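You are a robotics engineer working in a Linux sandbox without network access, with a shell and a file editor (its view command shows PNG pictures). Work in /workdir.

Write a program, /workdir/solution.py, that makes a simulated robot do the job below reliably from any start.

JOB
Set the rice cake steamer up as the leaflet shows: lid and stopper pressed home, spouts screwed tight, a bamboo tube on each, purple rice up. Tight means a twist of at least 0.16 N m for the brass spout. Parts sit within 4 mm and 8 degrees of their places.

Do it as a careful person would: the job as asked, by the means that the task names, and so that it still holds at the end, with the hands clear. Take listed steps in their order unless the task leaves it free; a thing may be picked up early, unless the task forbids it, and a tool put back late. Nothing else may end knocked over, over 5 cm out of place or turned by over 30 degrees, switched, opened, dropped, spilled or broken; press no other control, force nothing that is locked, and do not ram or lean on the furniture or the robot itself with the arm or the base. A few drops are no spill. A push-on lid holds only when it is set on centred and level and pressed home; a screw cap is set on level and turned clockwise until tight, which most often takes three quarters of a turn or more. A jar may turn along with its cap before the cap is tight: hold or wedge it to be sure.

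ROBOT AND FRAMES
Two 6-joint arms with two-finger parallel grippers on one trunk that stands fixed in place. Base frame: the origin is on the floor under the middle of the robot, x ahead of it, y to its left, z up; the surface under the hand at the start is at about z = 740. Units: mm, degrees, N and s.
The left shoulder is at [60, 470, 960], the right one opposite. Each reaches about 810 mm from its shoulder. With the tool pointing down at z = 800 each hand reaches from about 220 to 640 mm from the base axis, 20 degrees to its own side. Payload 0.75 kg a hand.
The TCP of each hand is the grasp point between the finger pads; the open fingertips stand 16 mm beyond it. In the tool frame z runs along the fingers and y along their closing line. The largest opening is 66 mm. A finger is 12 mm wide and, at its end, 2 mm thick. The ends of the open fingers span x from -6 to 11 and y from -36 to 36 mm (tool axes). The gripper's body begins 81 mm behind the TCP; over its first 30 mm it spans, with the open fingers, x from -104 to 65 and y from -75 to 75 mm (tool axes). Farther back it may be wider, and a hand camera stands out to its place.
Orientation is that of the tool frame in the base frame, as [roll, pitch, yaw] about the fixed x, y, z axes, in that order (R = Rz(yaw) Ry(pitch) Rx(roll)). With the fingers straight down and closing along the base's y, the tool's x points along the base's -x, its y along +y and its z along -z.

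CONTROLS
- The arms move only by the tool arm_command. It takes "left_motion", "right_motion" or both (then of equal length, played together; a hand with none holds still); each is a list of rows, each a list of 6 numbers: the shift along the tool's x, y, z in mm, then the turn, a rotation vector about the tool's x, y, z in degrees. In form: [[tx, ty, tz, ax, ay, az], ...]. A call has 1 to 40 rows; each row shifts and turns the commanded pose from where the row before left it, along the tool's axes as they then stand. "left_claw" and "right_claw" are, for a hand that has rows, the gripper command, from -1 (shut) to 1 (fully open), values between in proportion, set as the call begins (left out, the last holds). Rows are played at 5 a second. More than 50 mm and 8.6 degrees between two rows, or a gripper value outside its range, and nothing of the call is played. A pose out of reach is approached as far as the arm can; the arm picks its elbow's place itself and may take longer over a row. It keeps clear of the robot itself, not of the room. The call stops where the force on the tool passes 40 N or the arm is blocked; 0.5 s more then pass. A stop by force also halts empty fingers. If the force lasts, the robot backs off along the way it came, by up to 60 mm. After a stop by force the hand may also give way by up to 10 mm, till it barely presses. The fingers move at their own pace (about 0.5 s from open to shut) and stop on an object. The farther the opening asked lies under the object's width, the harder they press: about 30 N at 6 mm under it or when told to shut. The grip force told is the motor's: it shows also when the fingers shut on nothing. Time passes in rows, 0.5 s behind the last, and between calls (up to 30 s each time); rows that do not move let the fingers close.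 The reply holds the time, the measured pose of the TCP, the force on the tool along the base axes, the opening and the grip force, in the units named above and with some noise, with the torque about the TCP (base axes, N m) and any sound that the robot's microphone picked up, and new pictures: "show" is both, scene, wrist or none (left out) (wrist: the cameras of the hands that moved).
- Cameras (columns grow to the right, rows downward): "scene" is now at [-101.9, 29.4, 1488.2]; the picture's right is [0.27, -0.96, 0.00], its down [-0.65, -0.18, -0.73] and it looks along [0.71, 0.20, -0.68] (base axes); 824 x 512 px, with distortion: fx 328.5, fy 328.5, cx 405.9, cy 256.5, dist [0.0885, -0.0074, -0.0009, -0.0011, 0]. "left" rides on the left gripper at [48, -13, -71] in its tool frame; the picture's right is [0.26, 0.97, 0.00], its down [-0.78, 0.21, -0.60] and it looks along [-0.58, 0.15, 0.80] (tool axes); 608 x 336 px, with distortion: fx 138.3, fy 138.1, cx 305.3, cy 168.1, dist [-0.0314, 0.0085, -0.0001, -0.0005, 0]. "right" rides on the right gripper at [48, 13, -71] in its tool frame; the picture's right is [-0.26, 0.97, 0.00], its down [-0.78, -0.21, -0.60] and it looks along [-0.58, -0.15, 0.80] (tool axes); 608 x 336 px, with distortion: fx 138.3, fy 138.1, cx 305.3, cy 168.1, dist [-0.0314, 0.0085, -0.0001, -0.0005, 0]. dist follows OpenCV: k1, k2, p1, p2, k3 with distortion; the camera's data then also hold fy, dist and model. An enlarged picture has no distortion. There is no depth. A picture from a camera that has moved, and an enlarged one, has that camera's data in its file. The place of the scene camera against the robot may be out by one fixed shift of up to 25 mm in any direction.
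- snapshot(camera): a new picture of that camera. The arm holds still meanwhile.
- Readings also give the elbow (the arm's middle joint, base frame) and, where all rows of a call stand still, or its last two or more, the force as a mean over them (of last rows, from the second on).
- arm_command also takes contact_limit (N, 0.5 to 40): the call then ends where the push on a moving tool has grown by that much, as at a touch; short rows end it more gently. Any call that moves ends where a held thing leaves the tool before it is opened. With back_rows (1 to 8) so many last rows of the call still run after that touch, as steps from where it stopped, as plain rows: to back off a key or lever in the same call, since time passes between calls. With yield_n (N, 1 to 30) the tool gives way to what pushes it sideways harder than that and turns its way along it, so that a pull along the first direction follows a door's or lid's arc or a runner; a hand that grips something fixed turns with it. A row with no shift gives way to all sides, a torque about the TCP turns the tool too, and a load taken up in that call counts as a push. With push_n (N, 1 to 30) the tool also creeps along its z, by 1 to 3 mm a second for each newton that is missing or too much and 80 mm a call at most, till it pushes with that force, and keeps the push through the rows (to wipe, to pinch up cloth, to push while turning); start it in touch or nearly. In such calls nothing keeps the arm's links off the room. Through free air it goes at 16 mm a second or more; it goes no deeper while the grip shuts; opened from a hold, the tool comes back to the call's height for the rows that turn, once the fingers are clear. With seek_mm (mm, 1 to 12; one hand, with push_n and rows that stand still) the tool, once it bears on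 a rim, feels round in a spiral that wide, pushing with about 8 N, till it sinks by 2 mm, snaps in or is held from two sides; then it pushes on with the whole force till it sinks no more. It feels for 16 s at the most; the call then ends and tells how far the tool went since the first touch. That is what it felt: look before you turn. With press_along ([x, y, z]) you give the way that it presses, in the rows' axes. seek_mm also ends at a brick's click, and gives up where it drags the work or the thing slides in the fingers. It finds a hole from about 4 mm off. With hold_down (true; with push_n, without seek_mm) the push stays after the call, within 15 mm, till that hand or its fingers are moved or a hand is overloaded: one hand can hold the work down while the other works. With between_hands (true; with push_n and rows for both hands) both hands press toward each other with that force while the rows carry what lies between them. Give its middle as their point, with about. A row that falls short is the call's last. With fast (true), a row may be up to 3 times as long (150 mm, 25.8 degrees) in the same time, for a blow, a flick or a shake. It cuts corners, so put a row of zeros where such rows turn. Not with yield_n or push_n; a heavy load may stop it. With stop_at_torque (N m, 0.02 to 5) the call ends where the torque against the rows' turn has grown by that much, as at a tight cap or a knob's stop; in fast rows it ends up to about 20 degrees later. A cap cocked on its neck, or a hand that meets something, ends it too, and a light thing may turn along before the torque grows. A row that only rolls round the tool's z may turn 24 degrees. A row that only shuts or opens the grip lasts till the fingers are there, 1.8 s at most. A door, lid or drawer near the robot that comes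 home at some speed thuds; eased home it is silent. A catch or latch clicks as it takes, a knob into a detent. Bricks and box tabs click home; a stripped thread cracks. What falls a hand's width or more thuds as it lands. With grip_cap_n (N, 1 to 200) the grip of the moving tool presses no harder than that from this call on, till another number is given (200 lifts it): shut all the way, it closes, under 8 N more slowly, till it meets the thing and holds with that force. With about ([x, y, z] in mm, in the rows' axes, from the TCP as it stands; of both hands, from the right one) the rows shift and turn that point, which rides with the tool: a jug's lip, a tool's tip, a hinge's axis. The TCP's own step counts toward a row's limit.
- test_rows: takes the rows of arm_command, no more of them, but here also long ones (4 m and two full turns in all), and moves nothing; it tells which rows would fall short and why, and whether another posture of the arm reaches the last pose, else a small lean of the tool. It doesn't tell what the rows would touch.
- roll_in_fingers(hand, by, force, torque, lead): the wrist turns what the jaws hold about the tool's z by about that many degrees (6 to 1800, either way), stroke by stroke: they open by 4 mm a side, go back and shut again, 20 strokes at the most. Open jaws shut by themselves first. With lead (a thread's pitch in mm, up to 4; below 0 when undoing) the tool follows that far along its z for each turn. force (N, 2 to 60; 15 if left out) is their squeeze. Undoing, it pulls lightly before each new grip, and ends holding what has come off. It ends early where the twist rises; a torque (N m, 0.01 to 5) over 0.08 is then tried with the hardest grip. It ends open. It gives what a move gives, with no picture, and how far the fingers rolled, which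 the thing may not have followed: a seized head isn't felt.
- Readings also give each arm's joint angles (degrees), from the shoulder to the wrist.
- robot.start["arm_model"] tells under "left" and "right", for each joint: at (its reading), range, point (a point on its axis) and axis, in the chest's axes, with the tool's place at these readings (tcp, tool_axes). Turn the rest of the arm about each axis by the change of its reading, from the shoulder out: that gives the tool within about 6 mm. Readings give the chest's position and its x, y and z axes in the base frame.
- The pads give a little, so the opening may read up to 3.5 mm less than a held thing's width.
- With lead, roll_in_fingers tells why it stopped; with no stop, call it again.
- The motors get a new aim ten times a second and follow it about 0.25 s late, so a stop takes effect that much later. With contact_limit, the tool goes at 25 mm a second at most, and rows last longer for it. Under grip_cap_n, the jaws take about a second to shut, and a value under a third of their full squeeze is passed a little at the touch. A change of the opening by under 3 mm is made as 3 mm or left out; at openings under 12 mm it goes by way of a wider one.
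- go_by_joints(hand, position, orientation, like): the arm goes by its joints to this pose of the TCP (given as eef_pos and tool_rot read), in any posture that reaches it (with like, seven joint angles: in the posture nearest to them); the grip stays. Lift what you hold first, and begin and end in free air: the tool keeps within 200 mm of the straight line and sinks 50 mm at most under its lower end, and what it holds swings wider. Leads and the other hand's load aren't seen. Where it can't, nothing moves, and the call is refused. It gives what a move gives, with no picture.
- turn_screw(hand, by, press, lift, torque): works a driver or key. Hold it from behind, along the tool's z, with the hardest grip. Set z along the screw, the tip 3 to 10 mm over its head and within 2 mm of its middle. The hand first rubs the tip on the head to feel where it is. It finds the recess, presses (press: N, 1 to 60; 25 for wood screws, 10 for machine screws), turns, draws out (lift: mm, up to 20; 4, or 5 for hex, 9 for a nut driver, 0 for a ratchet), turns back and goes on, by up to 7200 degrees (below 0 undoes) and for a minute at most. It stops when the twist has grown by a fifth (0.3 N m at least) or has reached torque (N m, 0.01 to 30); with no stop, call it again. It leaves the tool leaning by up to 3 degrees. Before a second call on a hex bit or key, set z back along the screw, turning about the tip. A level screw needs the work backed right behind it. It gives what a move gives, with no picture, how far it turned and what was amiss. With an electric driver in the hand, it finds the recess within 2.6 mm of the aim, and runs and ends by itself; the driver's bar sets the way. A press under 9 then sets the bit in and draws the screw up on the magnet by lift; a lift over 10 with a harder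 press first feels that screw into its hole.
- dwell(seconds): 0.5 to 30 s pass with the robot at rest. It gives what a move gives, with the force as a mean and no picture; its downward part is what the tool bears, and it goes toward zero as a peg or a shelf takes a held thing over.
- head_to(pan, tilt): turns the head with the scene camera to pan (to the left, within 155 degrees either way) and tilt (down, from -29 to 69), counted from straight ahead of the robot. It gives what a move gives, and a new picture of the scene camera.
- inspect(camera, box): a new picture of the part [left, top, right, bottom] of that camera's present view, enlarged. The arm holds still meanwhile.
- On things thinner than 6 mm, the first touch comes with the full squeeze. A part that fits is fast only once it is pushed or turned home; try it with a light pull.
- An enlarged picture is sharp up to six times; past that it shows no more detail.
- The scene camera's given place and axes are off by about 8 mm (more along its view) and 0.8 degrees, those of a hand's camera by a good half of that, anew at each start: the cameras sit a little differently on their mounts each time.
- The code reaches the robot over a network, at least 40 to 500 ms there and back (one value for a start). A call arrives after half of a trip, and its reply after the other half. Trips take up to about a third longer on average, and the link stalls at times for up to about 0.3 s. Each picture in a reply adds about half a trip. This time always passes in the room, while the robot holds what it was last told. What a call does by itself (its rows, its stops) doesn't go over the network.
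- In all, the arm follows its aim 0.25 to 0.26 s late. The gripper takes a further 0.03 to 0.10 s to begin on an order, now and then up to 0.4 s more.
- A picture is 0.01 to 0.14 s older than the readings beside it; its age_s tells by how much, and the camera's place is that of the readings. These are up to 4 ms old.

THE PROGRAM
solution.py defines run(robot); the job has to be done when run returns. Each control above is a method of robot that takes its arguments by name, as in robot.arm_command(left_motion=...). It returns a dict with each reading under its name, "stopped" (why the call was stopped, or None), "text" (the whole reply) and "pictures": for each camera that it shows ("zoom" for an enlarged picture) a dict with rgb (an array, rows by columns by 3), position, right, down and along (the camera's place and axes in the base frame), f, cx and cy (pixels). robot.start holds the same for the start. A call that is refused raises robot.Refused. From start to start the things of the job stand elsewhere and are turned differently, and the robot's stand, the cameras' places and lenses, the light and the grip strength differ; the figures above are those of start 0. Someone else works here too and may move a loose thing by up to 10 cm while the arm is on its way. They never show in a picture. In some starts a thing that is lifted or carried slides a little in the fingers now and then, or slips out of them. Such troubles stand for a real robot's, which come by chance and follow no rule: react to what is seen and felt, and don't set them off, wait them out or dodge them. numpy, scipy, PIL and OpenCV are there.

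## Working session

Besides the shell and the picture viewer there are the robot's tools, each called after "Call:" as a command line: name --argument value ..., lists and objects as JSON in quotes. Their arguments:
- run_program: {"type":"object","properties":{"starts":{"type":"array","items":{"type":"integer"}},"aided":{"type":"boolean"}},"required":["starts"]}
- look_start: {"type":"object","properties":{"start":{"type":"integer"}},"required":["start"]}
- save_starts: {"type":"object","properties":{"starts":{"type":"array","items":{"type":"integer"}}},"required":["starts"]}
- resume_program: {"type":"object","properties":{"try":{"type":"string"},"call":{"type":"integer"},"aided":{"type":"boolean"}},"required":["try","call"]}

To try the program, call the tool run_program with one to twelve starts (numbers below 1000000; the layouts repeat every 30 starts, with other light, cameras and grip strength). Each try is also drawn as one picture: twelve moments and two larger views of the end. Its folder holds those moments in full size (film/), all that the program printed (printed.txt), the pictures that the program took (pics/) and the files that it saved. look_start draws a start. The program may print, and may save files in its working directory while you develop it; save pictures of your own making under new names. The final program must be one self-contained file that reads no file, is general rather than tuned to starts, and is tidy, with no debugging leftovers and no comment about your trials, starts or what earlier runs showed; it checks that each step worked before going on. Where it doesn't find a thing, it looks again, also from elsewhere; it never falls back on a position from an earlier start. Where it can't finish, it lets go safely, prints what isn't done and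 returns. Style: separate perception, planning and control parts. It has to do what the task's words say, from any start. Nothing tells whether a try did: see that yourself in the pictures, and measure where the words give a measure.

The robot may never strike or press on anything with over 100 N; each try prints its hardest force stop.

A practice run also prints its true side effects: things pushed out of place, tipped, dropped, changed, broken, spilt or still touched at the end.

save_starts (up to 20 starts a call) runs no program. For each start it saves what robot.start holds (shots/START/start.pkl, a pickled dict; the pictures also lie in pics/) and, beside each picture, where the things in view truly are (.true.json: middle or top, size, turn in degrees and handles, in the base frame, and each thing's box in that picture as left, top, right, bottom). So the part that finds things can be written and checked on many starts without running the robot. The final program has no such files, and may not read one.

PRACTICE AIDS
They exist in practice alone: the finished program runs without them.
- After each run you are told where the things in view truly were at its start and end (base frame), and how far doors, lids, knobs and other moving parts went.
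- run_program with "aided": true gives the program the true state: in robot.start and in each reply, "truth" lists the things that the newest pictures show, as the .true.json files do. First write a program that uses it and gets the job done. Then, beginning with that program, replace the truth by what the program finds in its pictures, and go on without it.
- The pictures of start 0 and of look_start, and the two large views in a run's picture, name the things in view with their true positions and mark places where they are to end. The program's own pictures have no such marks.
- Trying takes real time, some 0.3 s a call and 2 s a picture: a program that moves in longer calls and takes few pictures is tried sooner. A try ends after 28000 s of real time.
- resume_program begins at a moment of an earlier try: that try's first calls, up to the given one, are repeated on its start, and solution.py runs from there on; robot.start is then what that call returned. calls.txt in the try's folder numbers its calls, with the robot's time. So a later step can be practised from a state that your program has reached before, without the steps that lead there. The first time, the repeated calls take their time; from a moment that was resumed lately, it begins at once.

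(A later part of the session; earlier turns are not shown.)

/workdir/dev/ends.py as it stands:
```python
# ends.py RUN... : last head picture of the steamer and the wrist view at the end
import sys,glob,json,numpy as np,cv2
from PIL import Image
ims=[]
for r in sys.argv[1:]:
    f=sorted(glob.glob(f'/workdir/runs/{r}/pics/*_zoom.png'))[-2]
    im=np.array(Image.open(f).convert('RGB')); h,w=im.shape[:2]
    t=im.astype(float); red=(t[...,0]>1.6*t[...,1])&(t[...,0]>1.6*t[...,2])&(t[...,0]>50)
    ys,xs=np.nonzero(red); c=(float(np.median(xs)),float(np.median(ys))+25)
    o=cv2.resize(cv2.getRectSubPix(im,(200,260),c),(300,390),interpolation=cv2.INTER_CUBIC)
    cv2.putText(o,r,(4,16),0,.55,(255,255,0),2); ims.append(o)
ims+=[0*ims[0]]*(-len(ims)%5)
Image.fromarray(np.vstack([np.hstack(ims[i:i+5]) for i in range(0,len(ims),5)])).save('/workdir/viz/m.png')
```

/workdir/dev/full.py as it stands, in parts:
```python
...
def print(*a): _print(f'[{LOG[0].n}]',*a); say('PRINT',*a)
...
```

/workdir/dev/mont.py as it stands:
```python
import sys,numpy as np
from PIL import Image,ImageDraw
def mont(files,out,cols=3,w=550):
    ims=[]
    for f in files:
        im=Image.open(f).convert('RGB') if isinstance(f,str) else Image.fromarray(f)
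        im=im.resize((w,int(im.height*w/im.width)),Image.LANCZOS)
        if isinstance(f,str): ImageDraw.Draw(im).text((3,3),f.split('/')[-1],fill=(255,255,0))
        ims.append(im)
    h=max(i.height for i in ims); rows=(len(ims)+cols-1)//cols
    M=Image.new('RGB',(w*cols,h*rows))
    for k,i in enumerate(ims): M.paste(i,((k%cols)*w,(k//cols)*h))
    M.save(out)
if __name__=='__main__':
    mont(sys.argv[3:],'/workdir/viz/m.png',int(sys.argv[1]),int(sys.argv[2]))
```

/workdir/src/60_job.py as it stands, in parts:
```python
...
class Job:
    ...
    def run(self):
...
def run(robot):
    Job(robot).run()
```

View /workdir/viz/m.png

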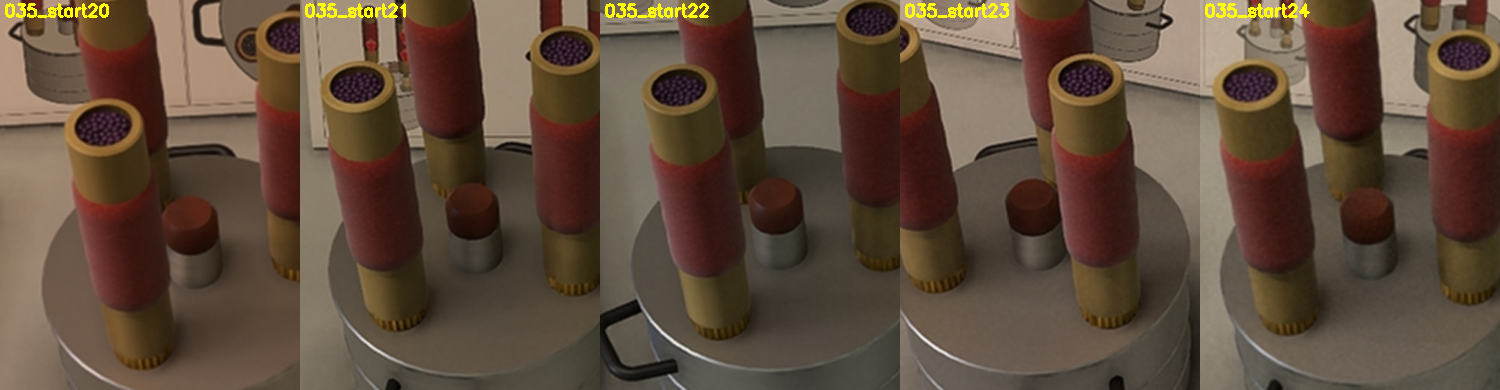

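Call:
run_program --starts '[25,26,27,28,29]'

```text
start 25: the program ran to its end; ended at 1229 s after 646 calls; force stops 0; side effects: none; picture: runs/036_start25/film.png
truly, at the start (base frame, mm): steamer boiler middle [497.0, 74.0, 792.0], turned 153.0 degrees; bamboo tube middle [559.0, -129.0, 819.0], turned 92.0 degrees; bamboo tube middle [562.0, -199.0, 819.0], turned 92.0 degrees; bamboo tube middle [608.0, -265.0, 819.0], turned -69.0 degrees; steamer lid middle [495.0, 422.0, 764.0], turned 165.0 degrees; cork stopper middle [616.0, 330.0, 758.0], turned -176.0 degrees; brass spout middle [435.0, -133.0, 764.0], turned 92.0 degrees; brass spout middle [496.0, -246.0, 757.0], turned 109.0 degrees; brass spout middle [345.0, -288.0, 753.0], turned 153.0 degrees; blue tray middle [509.0, 401.0, 747.0], turned -106.0 degrees; green tray middle [502.0, -201.0, 751.0], turned -88.0 degrees
truly, at the end (base frame, mm): steamer boiler middle [425.0, 103.0, 793.0], turned 148.0 degrees; bamboo tube middle [396.0, 56.0, 936.0], turned 130.0 degrees; bamboo tube middle [398.0, 151.0, 936.0], turned 89.0 degrees; bamboo tube middle [480.0, 101.0, 936.0], turned -71.0 degrees; steamer lid middle [425.0, 103.0, 857.0], turned 149.0 degrees; cork stopper middle [425.0, 103.0, 880.0], turned 163.0 degrees; brass spout middle [480.0, 101.0, 869.0], turned 50.0 degrees; brass spout middle [398.0, 151.0, 869.0], turned -156.0 degrees; brass spout middle [396.0, 56.0, 869.0], turned -178.0 degrees; blue tray middle [509.0, 401.0, 747.0], turned -106.0 degrees
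The steamer is set up.

start 26: the program ran to its end; ended at 1174 s after 661 calls; force stops 0; side effects: none; picture: runs/036_start26/film.png
truly, at the start (base frame, mm): steamer boiler middle [423.0, 95.0, 792.0], turned -163.0 degrees; bamboo tube middle [500.0, -135.0, 819.0], turned 90.0 degrees; bamboo tube middle [594.0, -277.0, 815.0], turned 96.0 degrees; bamboo tube middle [533.0, -216.0, 819.0], turned -144.0 degrees; steamer lid middle [382.0, 409.0, 764.0], turned -80.0 degrees; cork stopper middle [504.0, 424.0, 758.0], turned -1.0 degrees; brass spout middle [375.0, -135.0, 764.0], turned 90.0 degrees; brass spout middle [448.0, -220.0, 757.0], turned 36.0 degrees; brass spout middle [277.0, -291.0, 753.0], turned 139.0 degrees; green tray middle [440.0, -205.0, 751.0], turned -90.0 degrees; blue tray middle [416.0, 415.0, 747.0], turned -80.0 degrees; leaflet middle [716.0, 132.0, 873.0], turned -96.0 degrees
truly, at the end (base frame, mm): steamer boiler middle [420.0, 99.0, 793.0], turned -163.0 degrees; bamboo tube middle [403.0, 151.0, 936.0], turned 158.0 degrees; bamboo tube middle [382.0, 58.0, 936.0], turned 154.0 degrees; bamboo tube middle [473.0, 87.0, 936.0], turned -85.0 degrees; steamer lid middle [420.0, 99.0, 857.0], turned -102.0 degrees; cork stopper middle [420.0, 99.0, 880.0], turned -41.0 degrees; brass spout middle [403.0, 151.0, 869.0], turned 154.0 degrees; brass spout middle [383.0, 58.0, 869.0], turned -116.0 degrees; brass spout middle [473.0, 87.0, 869.0], turned 135.0 degrees; blue tray middle [416.0, 415.0, 747.0], turned -80.0 degrees; green tray middle [440.0, -205.0, 751.0], turned -90.0 degrees
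The steamer is set up.

start 27: the program ran to its end; ended at 1080 s after 629 calls; force stops 0; side effects: none; picture: runs/036_start27/film.png
truly, at the start (base frame, mm): steamer boiler middle [353.0, -7.0, 792.0], turned -54.0 degrees; bamboo tube middle [450.0, -235.0, 819.0], turned 90.0 degrees; bamboo tube middle [275.0, -375.0, 819.0], turned -22.0 degrees; bamboo tube middle [487.0, -385.0, 819.0], turned 57.0 degrees; steamer lid middle [334.0, 337.0, 764.0], turned 16.0 degrees; cork stopper middle [471.0, 319.0, 758.0], turned 31.0 degrees; brass spout middle [325.0, -235.0, 764.0], turned 90.0 degrees; brass spout middle [578.0, -304.0, 753.0], turned 47.0 degrees; brass spout middle [347.0, -399.0, 757.0], turned 174.0 degrees; green tray middle [390.0, -305.0, 751.0], turned -90.0 degrees; leaflet middle [714.0, -41.0, 873.0], turned -77.0 degrees; blue tray middle [383.0, 312.0, 747.0], turned -88.0 degrees
truly, at the end (base frame, mm): steamer boiler middle [320.0, 39.0, 793.0], turned -56.0 degrees; bamboo tube middle [369.0, 14.0, 936.0], turned 163.0 degrees; bamboo tube middle [316.0, 94.0, 936.0], turned -110.0 degrees; bamboo tube middle [273.0, 9.0, 936.0], turned 136.0 degrees; steamer lid middle [320.0, 39.0, 857.0], turned 3.0 degrees; cork stopper middle [320.0, 39.0, 880.0], turned -5.0 degrees; brass spout middle [317.0, 94.0, 869.0], turned 172.0 degrees; brass spout middle [369.0, 14.0, 869.0], turned -83.0 degrees; brass spout middle [274.0, 9.0, 869.0], turned -46.0 degrees; green tray middle [390.0, -305.0, 751.0], turned -90.0 degrees; blue tray middle [383.0, 312.0, 747.0], turned -88.0 degrees
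The steamer is set up.

start 28: the program ran to its end; ended at 1151 s after 648 calls; force stops 0; side effects: none; picture: runs/036_start28/film.png
truly, at the start (base frame, mm): steamer boiler middle [456.0, -18.0, 792.0], turned -159.0 degrees; bamboo tube middle [481.0, -228.0, 819.0], turned 94.0 degrees; bamboo tube middle [606.0, -279.0, 815.0], turned -17.0 degrees; bamboo tube middle [411.0, -383.0, 819.0], turned 4.0 degrees; steamer lid middle [374.0, 267.0, 764.0], turned -158.0 degrees; cork stopper middle [515.0, 250.0, 758.0], turned 161.0 degrees; brass spout middle [356.0, -237.0, 764.0], turned 94.0 degrees; brass spout middle [607.0, -383.0, 753.0], turned -132.0 degrees; brass spout middle [403.0, -288.0, 757.0], turned 155.0 degrees; blue tray middle [423.0, 263.0, 747.0], turned -99.0 degrees; green tray middle [426.0, -302.0, 751.0], turned -86.0 degrees; leaflet middle [770.0, 14.0, 873.0], turned -97.0 degrees
truly, at the end (base frame, mm): steamer boiler middle [377.0, 59.0, 793.0], turned -164.0 degrees; bamboo tube middle [341.0, 18.0, 936.0], turned 134.0 degrees; bamboo tube middle [431.0, 49.0, 936.0], turned -9.0 degrees; bamboo tube middle [360.0, 111.0, 936.0], turned 103.0 degrees; steamer lid middle [377.0, 59.0, 857.0], turned -101.0 degrees; cork stopper middle [377.0, 59.0, 880.0], turned 141.0 degrees; brass spout middle [360.0, 111.0, 869.0], turned -155.0 degrees; brass spout middle [341.0, 18.0, 869.0], turned -134.0 degrees; brass spout middle [431.0, 49.0, 869.0], turned -84.0 degrees; green tray middle [426.0, -302.0, 751.0], turned -86.0 degrees; blue tray middle [423.0, 263.0, 747.0], turned -99.0 degrees
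The steamer is set up.

start 29: the program ran to its end; ended at 1126 s after 637 calls; force stops 0; side effects: none; picture: runs/036_start29/film.png
truly, at the start (base frame, mm): steamer boiler middle [432.0, 97.0, 792.0], turned 26.0 degrees; bamboo tube middle [513.0, -137.0, 819.0], turned 86.0 degrees; bamboo tube middle [328.0, -277.0, 819.0], turned 113.0 degrees; bamboo tube middle [445.0, -221.0, 819.0], turned 21.0 degrees; steamer lid middle [380.0, 394.0, 764.0], turned -84.0 degrees; cork stopper middle [506.0, 366.0, 758.0], turned 96.0 degrees; brass spout middle [389.0, -128.0, 764.0], turned 86.0 degrees; brass spout middle [344.0, -201.0, 757.0], turned -42.0 degrees; brass spout middle [437.0, -286.0, 757.0], turned -111.0 degrees; green tray middle [448.0, -203.0, 751.0], turned -94.0 degrees; blue tray middle [415.0, 397.0, 747.0], turned -84.0 degrees
truly, at the end (base frame, mm): steamer boiler middle [426.0, 104.0, 793.0], turned 25.0 degrees; bamboo tube middle [395.0, 59.0, 936.0], turned 131.0 degrees; bamboo tube middle [403.0, 154.0, 936.0], turned 48.0 degrees; bamboo tube middle [481.0, 99.0, 936.0], turned -23.0 degrees; steamer lid middle [426.0, 104.0, 857.0], turned -95.0 degrees; cork stopper middle [426.0, 104.0, 880.0], turned 61.0 degrees; brass spout middle [403.0, 154.0, 869.0], turned -180.0 degrees; brass spout middle [395.0, 59.0, 869.0], turned 146.0 degrees; brass spout middle [481.0, 99.0, 869.0], turned -130.0 degrees; blue tray middle [415.0, 397.0, 747.0], turned -84.0 degrees; green tray middle [448.0, -203.0, 751.0], turned -94.0 degrees
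The steamer is set up.
```

```bash
cd /workdir; sed -i 's/float(np.median(ys))+25/float(np.median(ys))+12/; s/(200,260),c),(300,390)/(290,377),c),(300,390)/' dev/ends.py; python3 dev/ends.py 035_start2{0,1,2,3,4} 036_start2{5,6,7,8,9}
```

```text
(no output)
```

View /workdir/viz/m.png

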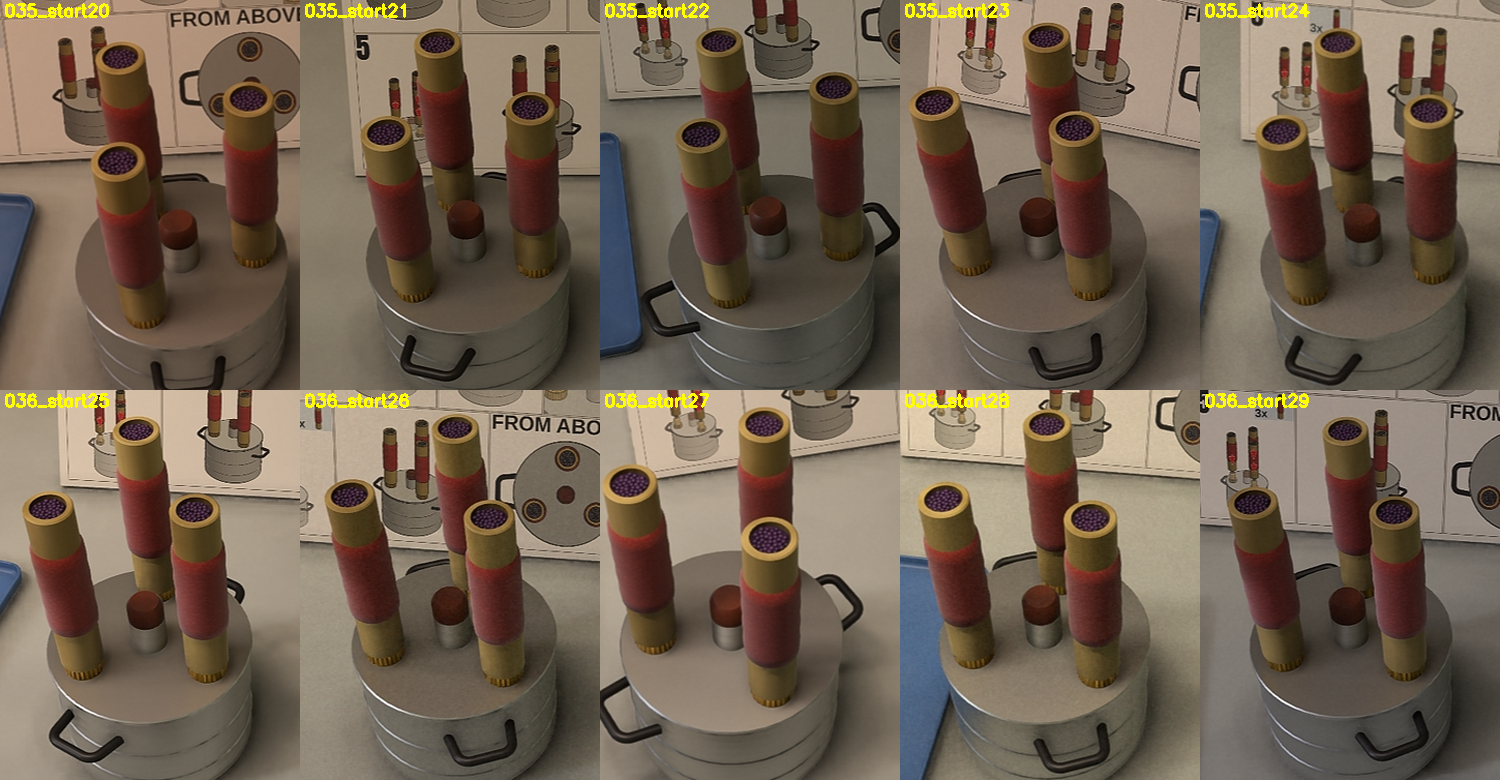

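```bash
cd /workdir; for s in 20 21 23; do echo "== $s"; python3 - <<EOF
L=[l.split() for l in open('runs/035_start$s/calls.txt')]
n=[l[3] for l in L]
for i in range(len(n)-2):
    if n[i:i+3]==['inspect']*3 and n[i-1]!='inspect':
        pics=sum(x in('inspect','snapshot','head_to') for x in n[:i]); print(L[i][:3],n[i-8:i+6])
EOF
done; ls runs/035_start20/pics | grep png | head -20; ls runs/035_start20/pics | grep png | tail -3; cat runs/035_start20/pics/$(ls runs/035_start20/pics | grep json | tail -1) | head -c 600
```

```text
== 20
['8', '12.8', 's'] []
['12', '13.9', 's'] ['arm_command', 'go_by_joints', 'arm_command', 'head_to', 'inspect', 'inspect', 'inspect', 'snapshot', 'inspect', 'inspect', 'inspect', 'inspect', 'inspect', 'inspect']
['262', '464.0', 's'] ['inspect', 'arm_command', 'arm_command', 'arm_command', 'arm_command', 'arm_command', 'go_by_joints', 'arm_command', 'inspect', 'inspect', 'inspect', 'arm_command', 'inspect', 'arm_command']
['703', '1222.8', 's'] ['arm_command', 'arm_command', 'arm_command', 'inspect', 'arm_command', 'arm_command', 'arm_command', 'arm_command', 'inspect', 'inspect', 'inspect']
== 21
['8', '14.5', 's'] []
['12', '17.0', 's'] ['arm_command', 'go_by_joints', 'arm_command', 'head_to', 'inspect', 'inspect', 'inspect', 'snapshot', 'inspect', 'inspect', 'inspect', 'inspect', 'inspect', 'inspect']
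['119', '239.2', 's'] ['arm_command', 'arm_command', 'inspect', 'inspect', 'arm_command', 'arm_command', 'arm_command', 'arm_command', 'inspect', 'inspect', 'inspect', 'arm_command', 'inspect', 'arm_command']
['723', '1363.0', 's'] ['arm_command', 'arm_command', 'arm_command', 'inspect', 'arm_command', 'arm_command', 'arm_command', 'arm_command', 'inspect', 'inspect', 'inspect']
== 23
['8', '15.0', 's'] []
['12', '17.9', 's'] ['arm_command', 'go_by_joints', 'arm_command', 'head_to', 'inspect', 'inspect', 'inspect', 'snapshot', 'inspect', 'inspect', 'inspect', 'inspect', 'inspect', 'inspect']
['513', '1085.8', 's'] ['arm_command', 'arm_command', 'arm_command', 'arm_command', 'arm_command', 'arm_command', 'go_by_joints', 'arm_command', 'inspect', 'inspect', 'inspect', 'arm_command', 'inspect', 'arm_command']
['640', '1318.5', 's'] ['arm_command', 'arm_command', 'arm_command', 'arm_command', 'inspect', 'arm_command', 'arm_command', 'arm_command', 'inspect', 'inspect', 'inspect']
000_left.png
000_right.png
000_scene.png
008_scene.png
009_zoom.png
010_zoom.png
011_zoom.png
012_scene.png
013_zoom.png
014_zoom.png
015_zoom.png
016_zoom.png
018_zoom.png
019_zoom.png
022_right.png
025_right.png
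028_zoom.png
030_left.png
033_left.png
037_zoom.png
758_zoom.png
759_zoom.png
760_zoom.png
{"position": [-107.1, -0.2, 1475.1], "right": [-0.0017, -1.0, 0.0], "down": [-0.7654, 0.0013, -0.6436], "along": [0.6436, -0.0011, -0.7654], "f": 972.2, "cx": 40.6, "cy": 277.1, "age_s": 0.024}
```

```bash
cd /workdir; python3 - <<'EOF'
import glob,os,subprocess
out=[]
for s,c in ((20,262),(21,119),(23,513)):
    n=[l.split()[3] for l in open(f'runs/035_start{s}/calls.txt')]
    k=sum(x in('inspect','snapshot','head_to') for x in n[:c-1])
    f=sorted(p for p in glob.glob(f'runs/035_start{s}/pics/*.png') if not os.path.basename(p).startswith('000'))
    out+=[f[k-3],f[k-1],f[k+2]]
print(out)
subprocess.run(['python3','dev/mont.py','3','500',*out])
EOF
```

```text
['runs/035_start20/pics/284_zoom.png', 'runs/035_start20/pics/290_zoom.png', 'runs/035_start20/pics/301_zoom.png', 'runs/035_start21/pics/134_zoom.png', 'runs/035_start21/pics/141_zoom.png', 'runs/035_start21/pics/149_zoom.png', 'runs/035_start23/pics/552_zoom.png', 'runs/035_start23/pics/557_zoom.png', 'runs/035_start23/pics/569_zoom.png']
```

View /workdir/viz/m.png

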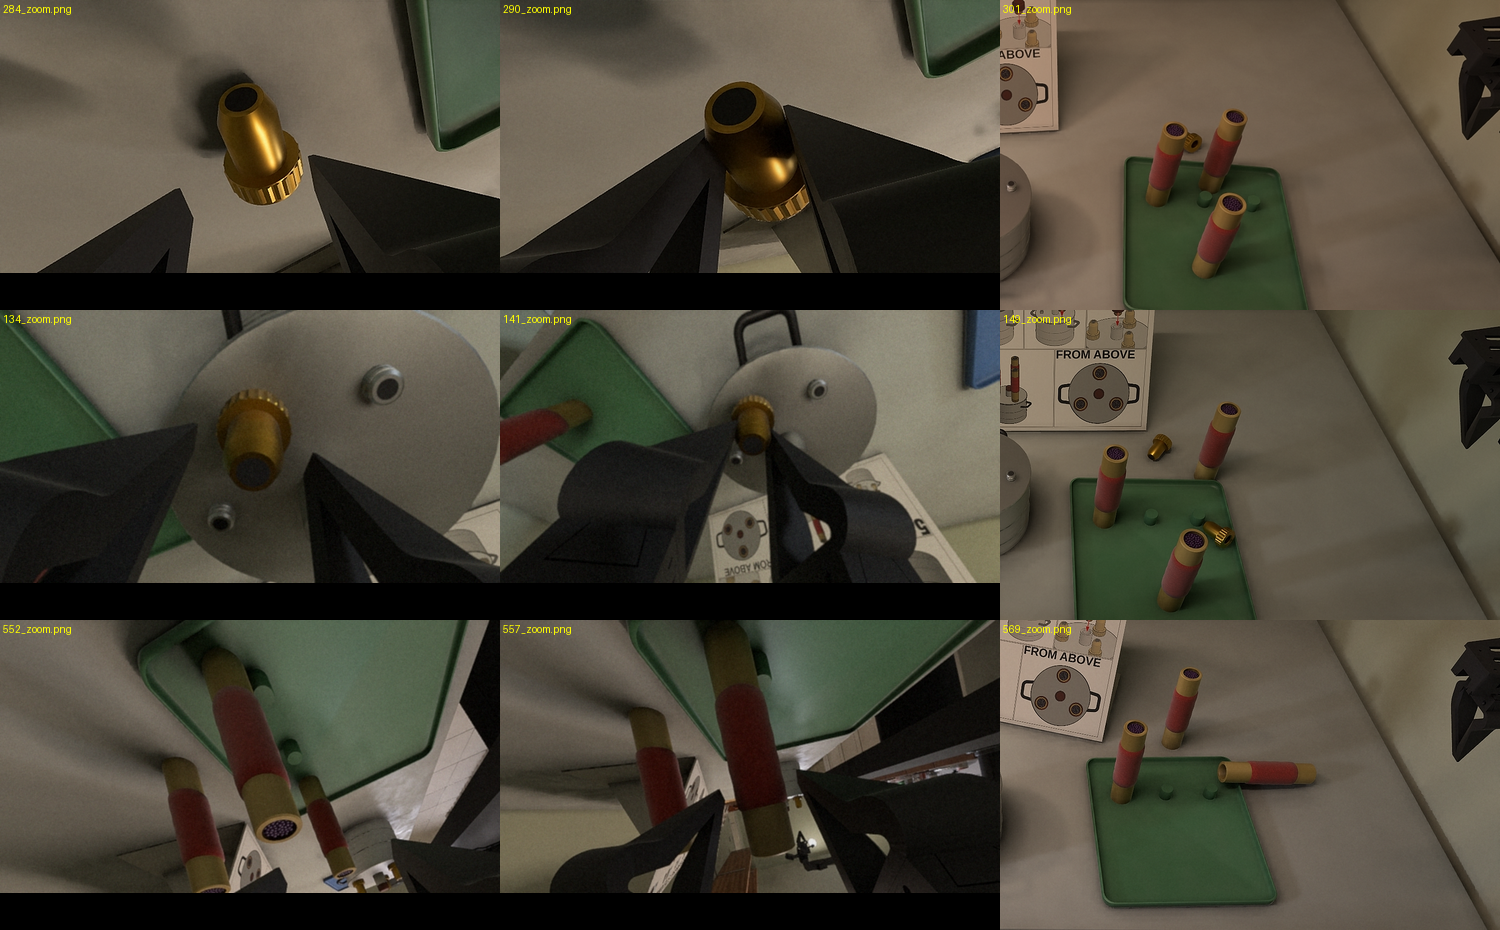

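Call:
run_program --starts '[3000,3002,3003,3005,3006,3008,3009,3011,3012,3014]'

```text
start 3000: the program ran to its end; ended at 1115 s after 631 calls; force stops 0; side effects: none; picture: runs/037_start3000/film.png
truly, at the start (base frame, mm): steamer boiler middle [518.0, 73.0, 792.0], turned -46.0 degrees; bamboo tube middle [550.0, -135.0, 819.0], turned 90.0 degrees; bamboo tube middle [452.0, -292.0, 819.0], turned -22.0 degrees; bamboo tube middle [541.0, -229.0, 819.0], turned 79.0 degrees; steamer lid middle [459.0, 338.0, 765.0], turned 16.0 degrees; cork stopper middle [571.0, 446.0, 758.0], turned 57.0 degrees; brass spout middle [425.0, -135.0, 764.0], turned 90.0 degrees; brass spout middle [449.0, -239.0, 757.0], turned 178.0 degrees; brass spout middle [604.0, -282.0, 757.0], turned -92.0 degrees; green tray middle [490.0, -205.0, 751.0], turned -90.0 degrees
truly, at the end (base frame, mm): steamer boiler middle [409.0, 104.0, 793.0], turned -50.0 degrees; bamboo tube middle [359.0, 126.0, 936.0], turned 155.0 degrees; bamboo tube middle [453.0, 136.0, 936.0], turned 84.0 degrees; bamboo tube middle [414.0, 50.0, 936.0], turned 74.0 degrees; steamer lid middle [409.0, 104.0, 857.0], turned -54.0 degrees; cork stopper middle [409.0, 104.0, 880.0], turned 12.0 degrees; brass spout middle [359.0, 127.0, 869.0], turned -70.0 degrees; brass spout middle [415.0, 49.0, 869.0], turned -73.0 degrees; blue tray middle [494.0, 399.0, 747.0], turned -66.0 degrees; green tray middle [491.0, -204.0, 751.0], turned -90.0 degrees
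The steamer is set up.

start 3002: the program ran to its end; ended at 1404 s after 660 calls; force stops 0; side effects: none; picture: runs/037_start3002/film.png
truly, at the start (base frame, mm): steamer boiler middle [485.0, 69.0, 792.0], turned 151.0 degrees; bamboo tube middle [550.0, -135.0, 819.0], turned 90.0 degrees; bamboo tube middle [588.0, -277.0, 819.0], turned 166.0 degrees; bamboo tube middle [438.0, -286.0, 819.0], turned -49.0 degrees; steamer lid middle [456.0, 389.0, 764.0], turned -101.0 degrees; cork stopper middle [571.0, 350.0, 758.0], turned 0.0 degrees; brass spout middle [425.0, -135.0, 764.0], turned 90.0 degrees; brass spout middle [516.0, -290.0, 757.0], turned -144.0 degrees; brass spout middle [655.0, -223.0, 753.0], turned 43.0 degrees; green tray middle [490.0, -205.0, 751.0], turned -90.0 degrees
truly, at the end (base frame, mm): steamer boiler middle [421.0, 97.0, 793.0], turned 146.0 degrees; bamboo tube middle [391.0, 51.0, 936.0], turned 97.0 degrees; bamboo tube middle [396.0, 146.0, 936.0], turned -16.0 degrees; bamboo tube middle [476.0, 94.0, 936.0], turned -91.0 degrees; steamer lid middle [421.0, 97.0, 857.0], turned 147.0 degrees; cork stopper middle [421.0, 97.0, 880.0], turned -32.0 degrees; brass spout middle [476.0, 94.0, 869.0], turned -173.0 degrees; brass spout middle [396.0, 146.0, 869.0], turned -76.0 degrees; brass spout middle [391.0, 51.0, 869.0], turned -132.0 degrees; blue tray middle [490.0, 382.0, 747.0], turned -101.0 degrees; green tray middle [490.0, -205.0, 751.0], turned -90.0 degrees
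The steamer is set up.

start 3003: the program ran to its end; ended at 1209 s after 708 calls; force stops 0; side effects: none; picture: runs/037_start3003/film.png
truly, at the start (base frame, mm): steamer boiler middle [523.0, 79.0, 792.0], turned 8.0 degrees; bamboo tube middle [543.0, -191.0, 819.0], turned 98.0 degrees; bamboo tube middle [604.0, -251.0, 819.0], turned -7.0 degrees; bamboo tube middle [507.0, -327.0, 819.0], turned -45.0 degrees; steamer lid middle [447.0, 358.0, 764.0], turned -85.0 degrees; cork stopper middle [588.0, 371.0, 758.0], turned -157.0 degrees; brass spout middle [419.0, -209.0, 764.0], turned 98.0 degrees; brass spout middle [378.0, -258.0, 757.0], turned 113.0 degrees; brass spout middle [561.0, -355.0, 757.0], turned -174.0 degrees; green tray middle [493.0, -269.0, 751.0], turned -82.0 degrees; blue tray middle [482.0, 362.0, 747.0], turned -85.0 degrees
truly, at the end (base frame, mm): steamer boiler middle [407.0, 118.0, 793.0], turned 2.0 degrees; bamboo tube middle [359.0, 144.0, 936.0], turned 168.0 degrees; bamboo tube middle [408.0, 62.0, 936.0], turned 54.0 degrees; bamboo tube middle [454.0, 146.0, 936.0], turned -84.0 degrees; steamer lid middle [407.0, 118.0, 857.0], turned -179.0 degrees; cork stopper middle [407.0, 118.0, 880.0], turned 163.0 degrees; brass spout middle [454.0, 146.0, 869.0], turned -157.0 degrees; brass spout middle [359.0, 144.0, 869.0], turned -62.0 degrees; brass spout middle [408.0, 63.0, 869.0], turned -82.0 degrees; blue tray middle [482.0, 362.0, 747.0], turned -85.0 degrees; green tray middle [493.0, -269.0, 751.0], turned -82.0 degrees
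Setback: the spout is not where it was
The steamer is set up.

start 3005: the program ran to its end; ended at 1163 s after 595 calls; force stops 0; side effects: none; picture: runs/037_start3005/film.png
truly, at the start (base frame, mm): steamer boiler middle [476.0, 39.0, 792.0], turned -6.0 degrees; bamboo tube middle [581.0, -181.0, 819.0], turned 88.0 degrees; bamboo tube middle [512.0, -344.0, 819.0], turned -48.0 degrees; bamboo tube middle [631.0, -261.0, 819.0], turned 91.0 degrees; steamer lid middle [406.0, 363.0, 765.0], turned 74.0 degrees; cork stopper middle [532.0, 322.0, 758.0], turned -97.0 degrees; brass spout middle [456.0, -177.0, 764.0], turned 88.0 degrees; brass spout middle [434.0, -228.0, 757.0], turned 49.0 degrees; brass spout middle [451.0, -317.0, 764.0], turned 88.0 degrees; green tray middle [519.0, -249.0, 751.0], turned -92.0 degrees; blue tray middle [461.0, 358.0, 747.0], turned -96.0 degrees
truly, at the end (base frame, mm): steamer boiler middle [415.0, 96.0, 793.0], turned -1.0 degrees; bamboo tube middle [368.0, 123.0, 936.0], turned 158.0 degrees; bamboo tube middle [463.0, 122.0, 936.0], turned 52.0 degrees; bamboo tube middle [414.0, 40.0, 936.0], turned 109.0 degrees; steamer lid middle [415.0, 96.0, 857.0], turned -61.0 degrees; cork stopper middle [415.0, 96.0, 880.0], turned -128.0 degrees; brass spout middle [463.0, 123.0, 869.0], turned -172.0 degrees; brass spout middle [414.0, 41.0, 869.0], turned -179.0 degrees; brass spout middle [368.0, 124.0, 869.0], turned -136.0 degrees; blue tray middle [461.0, 358.0, 747.0], turned -96.0 degrees; green tray middle [518.0, -249.0, 751.0], turned -92.0 degrees
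The steamer is set up.

start 3006: the program ran to its end; ended at 1288 s after 658 calls; force stops 0; side effects: none; picture: runs/037_start3006/film.png
truly, at the start (base frame, mm): steamer boiler middle [422.0, 35.0, 792.0], turned 18.0 degrees; bamboo tube middle [447.0, -172.0, 819.0], turned 93.0 degrees; bamboo tube middle [454.0, -340.0, 819.0], turned 167.0 degrees; bamboo tube middle [344.0, -259.0, 819.0], turned 82.0 degrees; steamer lid middle [408.0, 298.0, 764.0], turned -178.0 degrees; cork stopper middle [521.0, 359.0, 758.0], turned -112.0 degrees; brass spout middle [322.0, -178.0, 764.0], turned 93.0 degrees; brass spout middle [401.0, -327.0, 757.0], turned 46.0 degrees; brass spout middle [505.0, -304.0, 757.0], turned -35.0 degrees; green tray middle [390.0, -245.0, 751.0], turned -87.0 degrees; blue tray middle [403.0, 325.0, 747.0], turned -83.0 degrees; leaflet middle [699.0, -16.0, 873.0], turned -88.0 degrees
truly, at the end (base frame, mm): steamer boiler middle [375.0, 85.0, 793.0], turned 19.0 degrees; bamboo tube middle [335.0, 47.0, 936.0], turned 99.0 degrees; bamboo tube middle [428.0, 70.0, 936.0], turned -63.0 degrees; bamboo tube middle [362.0, 139.0, 936.0], turned 34.0 degrees; steamer lid middle [375.0, 85.0, 857.0], turned 133.0 degrees; cork stopper middle [375.0, 85.0, 880.0], turned -148.0 degrees; brass spout middle [362.0, 139.0, 869.0], turned 171.0 degrees; brass spout middle [335.0, 48.0, 869.0], turned 39.0 degrees; brass spout middle [428.0, 70.0, 869.0], turned -128.0 degrees; blue tray middle [403.0, 325.0, 747.0], turned -83.0 degrees; green tray middle [390.0, -246.0, 751.0], turned -88.0 degrees
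Setback: the right arm was stopped: stopped in row 9 (right hand): the held thing left the tool; the commanded pose is now the measured one
The steamer is set up.

start 3008: the program ran to its end; ended at 1202 s after 685 calls; force stops 0; side effects: none; picture: runs/037_start3008/film.png
truly, at the start (base frame, mm): steamer boiler middle [473.0, 31.0, 792.0], turned 7.0 degrees; bamboo tube middle [525.0, -233.0, 819.0], turned 94.0 degrees; bamboo tube middle [572.0, -366.0, 819.0], turned 33.0 degrees; bamboo tube middle [469.0, -377.0, 819.0], turned 40.0 degrees; steamer lid middle [408.0, 292.0, 764.0], turned -150.0 degrees; cork stopper middle [551.0, 317.0, 758.0], turned -110.0 degrees; brass spout middle [400.0, -240.0, 764.0], turned 94.0 degrees; brass spout middle [293.0, -389.0, 753.0], turned 49.0 degrees; brass spout middle [492.0, -289.0, 757.0], turned 99.0 degrees; blue tray middle [437.0, 280.0, 747.0], turned -88.0 degrees; green tray middle [470.0, -306.0, 751.0], turned -86.0 degrees; leaflet middle [742.0, 26.0, 873.0], turned -92.0 degrees
truly, at the end (base frame, mm): steamer boiler middle [376.0, 78.0, 793.0], turned 8.0 degrees; bamboo tube middle [427.0, 57.0, 936.0], turned 78.0 degrees; bamboo tube middle [332.0, 45.0, 936.0], turned 83.0 degrees; bamboo tube middle [369.0, 133.0, 936.0], turned 137.0 degrees; steamer lid middle [376.0, 78.0, 857.0], turned 127.0 degrees; cork stopper middle [376.0, 78.0, 880.0], turned -151.0 degrees; brass spout middle [369.0, 133.0, 869.0], turned -174.0 degrees; brass spout middle [427.0, 57.0, 869.0], turned -64.0 degrees; brass spout middle [332.0, 45.0, 869.0], turned -59.0 degrees; blue tray middle [437.0, 280.0, 747.0], turned -88.0 degrees; green tray middle [470.0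, -306.0, 751.0], turned -86.0 degrees
Setback: the right arm was stopped: stopped in row 9 (right hand): the held thing left the tool; the commanded pose is now the measured one
The steamer is set up.

start 3009: the program ran to its end; ended at 1297 s after 728 calls; force stops 0; side effects: none; picture: runs/037_start3009/film.png
truly, at the start (base frame, mm): steamer boiler middle [430.0, 60.0, 792.0], turned -24.0 degrees; bamboo tube middle [426.0, -217.0, 819.0], turned 87.0 degrees; bamboo tube middle [352.0, -347.0, 819.0], turned 163.0 degrees; bamboo tube middle [449.0, -325.0, 819.0], turned 8.0 degrees; steamer lid middle [404.0, 353.0, 764.0], turned 98.0 degrees; cork stopper middle [524.0, 373.0, 758.0], turned -93.0 degrees; brass spout middle [301.0, -210.0, 764.0], turned 87.0 degrees; brass spout middle [450.0, -267.0, 757.0], turned 111.0 degrees; brass spout middle [348.0, -261.0, 757.0], turned 79.0 degrees; green tray middle [362.0, -284.0, 751.0], turned -93.0 degrees
truly, at the end (base frame, mm): steamer boiler middle [404.0, 86.0, 793.0], turned -29.0 degrees; bamboo tube middle [460.0, 87.0, 936.0], turned 178.0 degrees; bamboo tube middle [376.0, 133.0, 936.0], turned -87.0 degrees; bamboo tube middle [377.0, 38.0, 936.0], turned -2.0 degrees; steamer lid middle [404.0, 86.0, 857.0], turned 31.0 degrees; cork stopper middle [404.0, 86.0, 880.0], turned -132.0 degrees; brass spout middle [459.0, 87.0, 869.0], turned -154.0 degrees; brass spout middle [378.0, 38.0, 869.0], turned -77.0 degrees; brass spout middle [376.0, 133.0, 869.0], turned -161.0 degrees; blue tray middle [415.0, 376.0, 747.0], turned -77.0 degrees; green tray middle [362.0, -284.0, 751.0], turned -93.0 degrees
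Setback: the right arm was stopped: stopped in row 7 (right hand): the held thing left the tool; the commanded pose is now the measured one
The steamer is set up.

start 3011: the program ran to its end; ended at 1075 s after 603 calls; force stops 0; side effects: none; picture: runs/037_start3011/film.png
truly, at the start (base frame, mm): steamer boiler middle [366.0, 52.0, 792.0], turned 154.0 degrees; bamboo tube middle [450.0, -168.0, 819.0], turned 84.0 degrees; bamboo tube middle [405.0, -246.0, 819.0], turned -111.0 degrees; bamboo tube middle [525.0, -341.0, 815.0], turned -179.0 degrees; steamer lid middle [341.0, 362.0, 764.0], turned -11.0 degrees; cork stopper middle [489.0, 365.0, 758.0], turned -171.0 degrees; brass spout middle [325.0, -155.0, 764.0], turned 84.0 degrees; brass spout middle [315.0, -279.0, 757.0], turned -96.0 degrees; brass spout middle [362.0, -319.0, 757.0], turned 66.0 degrees; green tray middle [383.0, -232.0, 751.0], turned -96.0 degrees; blue tray middle [381.0, 354.0, 747.0], turned -86.0 degrees
truly, at the end (base frame, mm): steamer boiler middle [363.0, 56.0, 793.0], turned 154.0 degrees; bamboo tube middle [333.0, 102.0, 936.0], turned 58.0 degrees; bamboo tube middle [418.0, 58.0, 936.0], turned -47.0 degrees; bamboo tube middle [338.0, 6.0, 936.0], turned -124.0 degrees; steamer lid middle [363.0, 56.0, 857.0], turned -87.0 degrees; cork stopper middle [363.0, 56.0, 880.0], turned 140.0 degrees; brass spout middle [418.0, 59.0, 869.0], turned 179.0 degrees; brass spout middle [333.0, 102.0, 869.0], turned -89.0 degrees; brass spout middle [339.0, 6.0, 869.0], turned -71.0 degrees; blue tray middle [381.0, 354.0, 747.0], turned -86.0 degrees; green tray middle [382.0, -233.0, 751.0], turned -96.0 degrees
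The steamer is set up.

start 3012: the program ran to its end; ended at 1518 s after 671 calls; force stops 0; side effects: none; picture: runs/037_start3012/film.png
truly, at the start (base frame, mm): steamer boiler middle [479.0, 49.0, 792.0], turned 160.0 degrees; bamboo tube middle [563.0, -223.0, 819.0], turned 84.0 degrees; bamboo tube middle [407.0, -262.0, 819.0], turned 52.0 degrees; bamboo tube middle [482.0, -354.0, 819.0], turned -70.0 degrees; steamer lid middle [444.0, 334.0, 764.0], turned -101.0 degrees; cork stopper middle [601.0, 317.0, 758.0], turned 36.0 degrees; brass spout middle [439.0, -210.0, 764.0], turned 84.0 degrees; brass spout middle [468.0, -296.0, 757.0], turned 172.0 degrees; brass spout middle [588.0, -291.0, 757.0], turned 54.0 degrees; green tray middle [496.0, -286.0, 751.0], turned -96.0 degrees; blue tray middle [478.0, 327.0, 747.0], turned -101.0 degrees
truly, at the end (base frame, mm): steamer boiler middle [422.0, 96.0, 793.0], turned 158.0 degrees; bamboo tube middle [388.0, 140.0, 936.0], turned 90.0 degrees; bamboo tube middle [402.0, 45.0, 936.0], turned 141.0 degrees; bamboo tube middle [476.0, 104.0, 936.0], turned 39.0 degrees; steamer lid middle [422.0, 96.0, 857.0], turned 158.0 degrees; cork stopper middle [422.0, 96.0, 880.0], turned 14.0 degrees; brass spout middle [476.0, 104.0, 869.0], turned 169.0 degrees; brass spout middle [401.0, 45.0, 869.0], turned -135.0 degrees; brass spout middle [388.0, 140.0, 869.0], turned -169.0 degrees; blue tray middle [478.0, 327.0, 747.0], turned -101.0 degrees; green tray middle [496.0, -286.0, 751.0], turned -96.0 degrees
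Setback: the spout is not where it was
The steamer is set up.

start 3014: the program ran to its end; ended at 1324 s after 655 calls; force stops 0; side effects: none; picture: runs/037_start3014/film.png
truly, at the start (base frame, mm): steamer boiler middle [516.0, -18.0, 792.0], turned 18.0 degrees; bamboo tube middle [601.0, -210.0, 819.0], turned 88.0 degrees; bamboo tube middle [603.0, -324.0, 819.0], turned -94.0 degrees; bamboo tube middle [572.0, -363.0, 819.0], turned -139.0 degrees; steamer lid middle [527.0, 322.0, 764.0], turned -14.0 degrees; cork stopper middle [659.0, 342.0, 758.0], turned -85.0 degrees; brass spout middle [476.0, -207.0, 764.0], turned 88.0 degrees; brass spout middle [428.0, -315.0, 757.0], turned 76.0 degrees; brass spout middle [537.0, -281.0, 757.0], turned 73.0 degrees; green tray middle [539.0, -279.0, 751.0], turned -92.0 degrees; blue tray middle [543.0, 323.0, 747.0], turned -93.0 degrees
truly, at the end (base frame, mm): steamer boiler middle [445.0, 125.0, 793.0], turned 15.0 degrees; bamboo tube middle [484.0, 164.0, 936.0], turned 176.0 degrees; bamboo tube middle [458.0, 72.0, 936.0], turned -83.0 degrees; bamboo tube middle [392.0, 140.0, 936.0], turned -125.0 degrees; steamer lid middle [445.0, 125.0, 857.0], turned -166.0 degrees; cork stopper middle [445.0, 125.0, 880.0], turned -124.0 degrees; brass spout middle [484.0, 164.0, 869.0], turned 178.0 degrees; brass spout middle [458.0, 72.0, 869.0], turned -130.0 degrees; brass spout middle [392.0, 140.0, 869.0], turned -91.0 degrees; blue tray middle [543.0, 323.0, 747.0], turned -93.0 degrees; green tray middle [539.0, -279.0, 751.0], turned -91.0 degrees
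The steamer is set up.
```

```bash
cd /workdir; cmp solution.py keep/solution_033.py && echo same; python3 dev/ends.py 037_start30{00,02,03,05,06,08,09,11,12,14}; cp viz/m.png viz/ends.png; cat > dev/setb.py <<'EOF'
import glob,os,subprocess,sys
out=[]
for r in sys.argv[1:]:
    L=[l.split() for l in open(f'runs/{r}/calls.txt')]; n=[l[3] for l in L]
    f=sorted(p for p in glob.glob(f'runs/{r}/pics/*.png') if not os.path.basename(p).startswith('000'))
    for i in range(20,len(n)-4):
        if n[i:i+3]==['inspect']*3 and n[i-1]!='inspect':
            k=sum(x in('inspect','snapshot','head_to') for x in n[:i]); print(r,L[i][:3]); out+=[f[k-3],f[k-2],f[k-1],f[k+2]]
subprocess.run(['python3','dev/mont.py','4','380',*out])
EOF
python3 dev/setb.py 037_start30{03,06,08,09,12}
```

```text
same
037_start3003 ['215', '400.6', 's']
037_start3006 ['106', '210.7', 's']
037_start3008 ['377', '672.0', 's']
037_start3009 ['102', '177.3', 's']
037_start3012 ['384', '891.7', 's']
```

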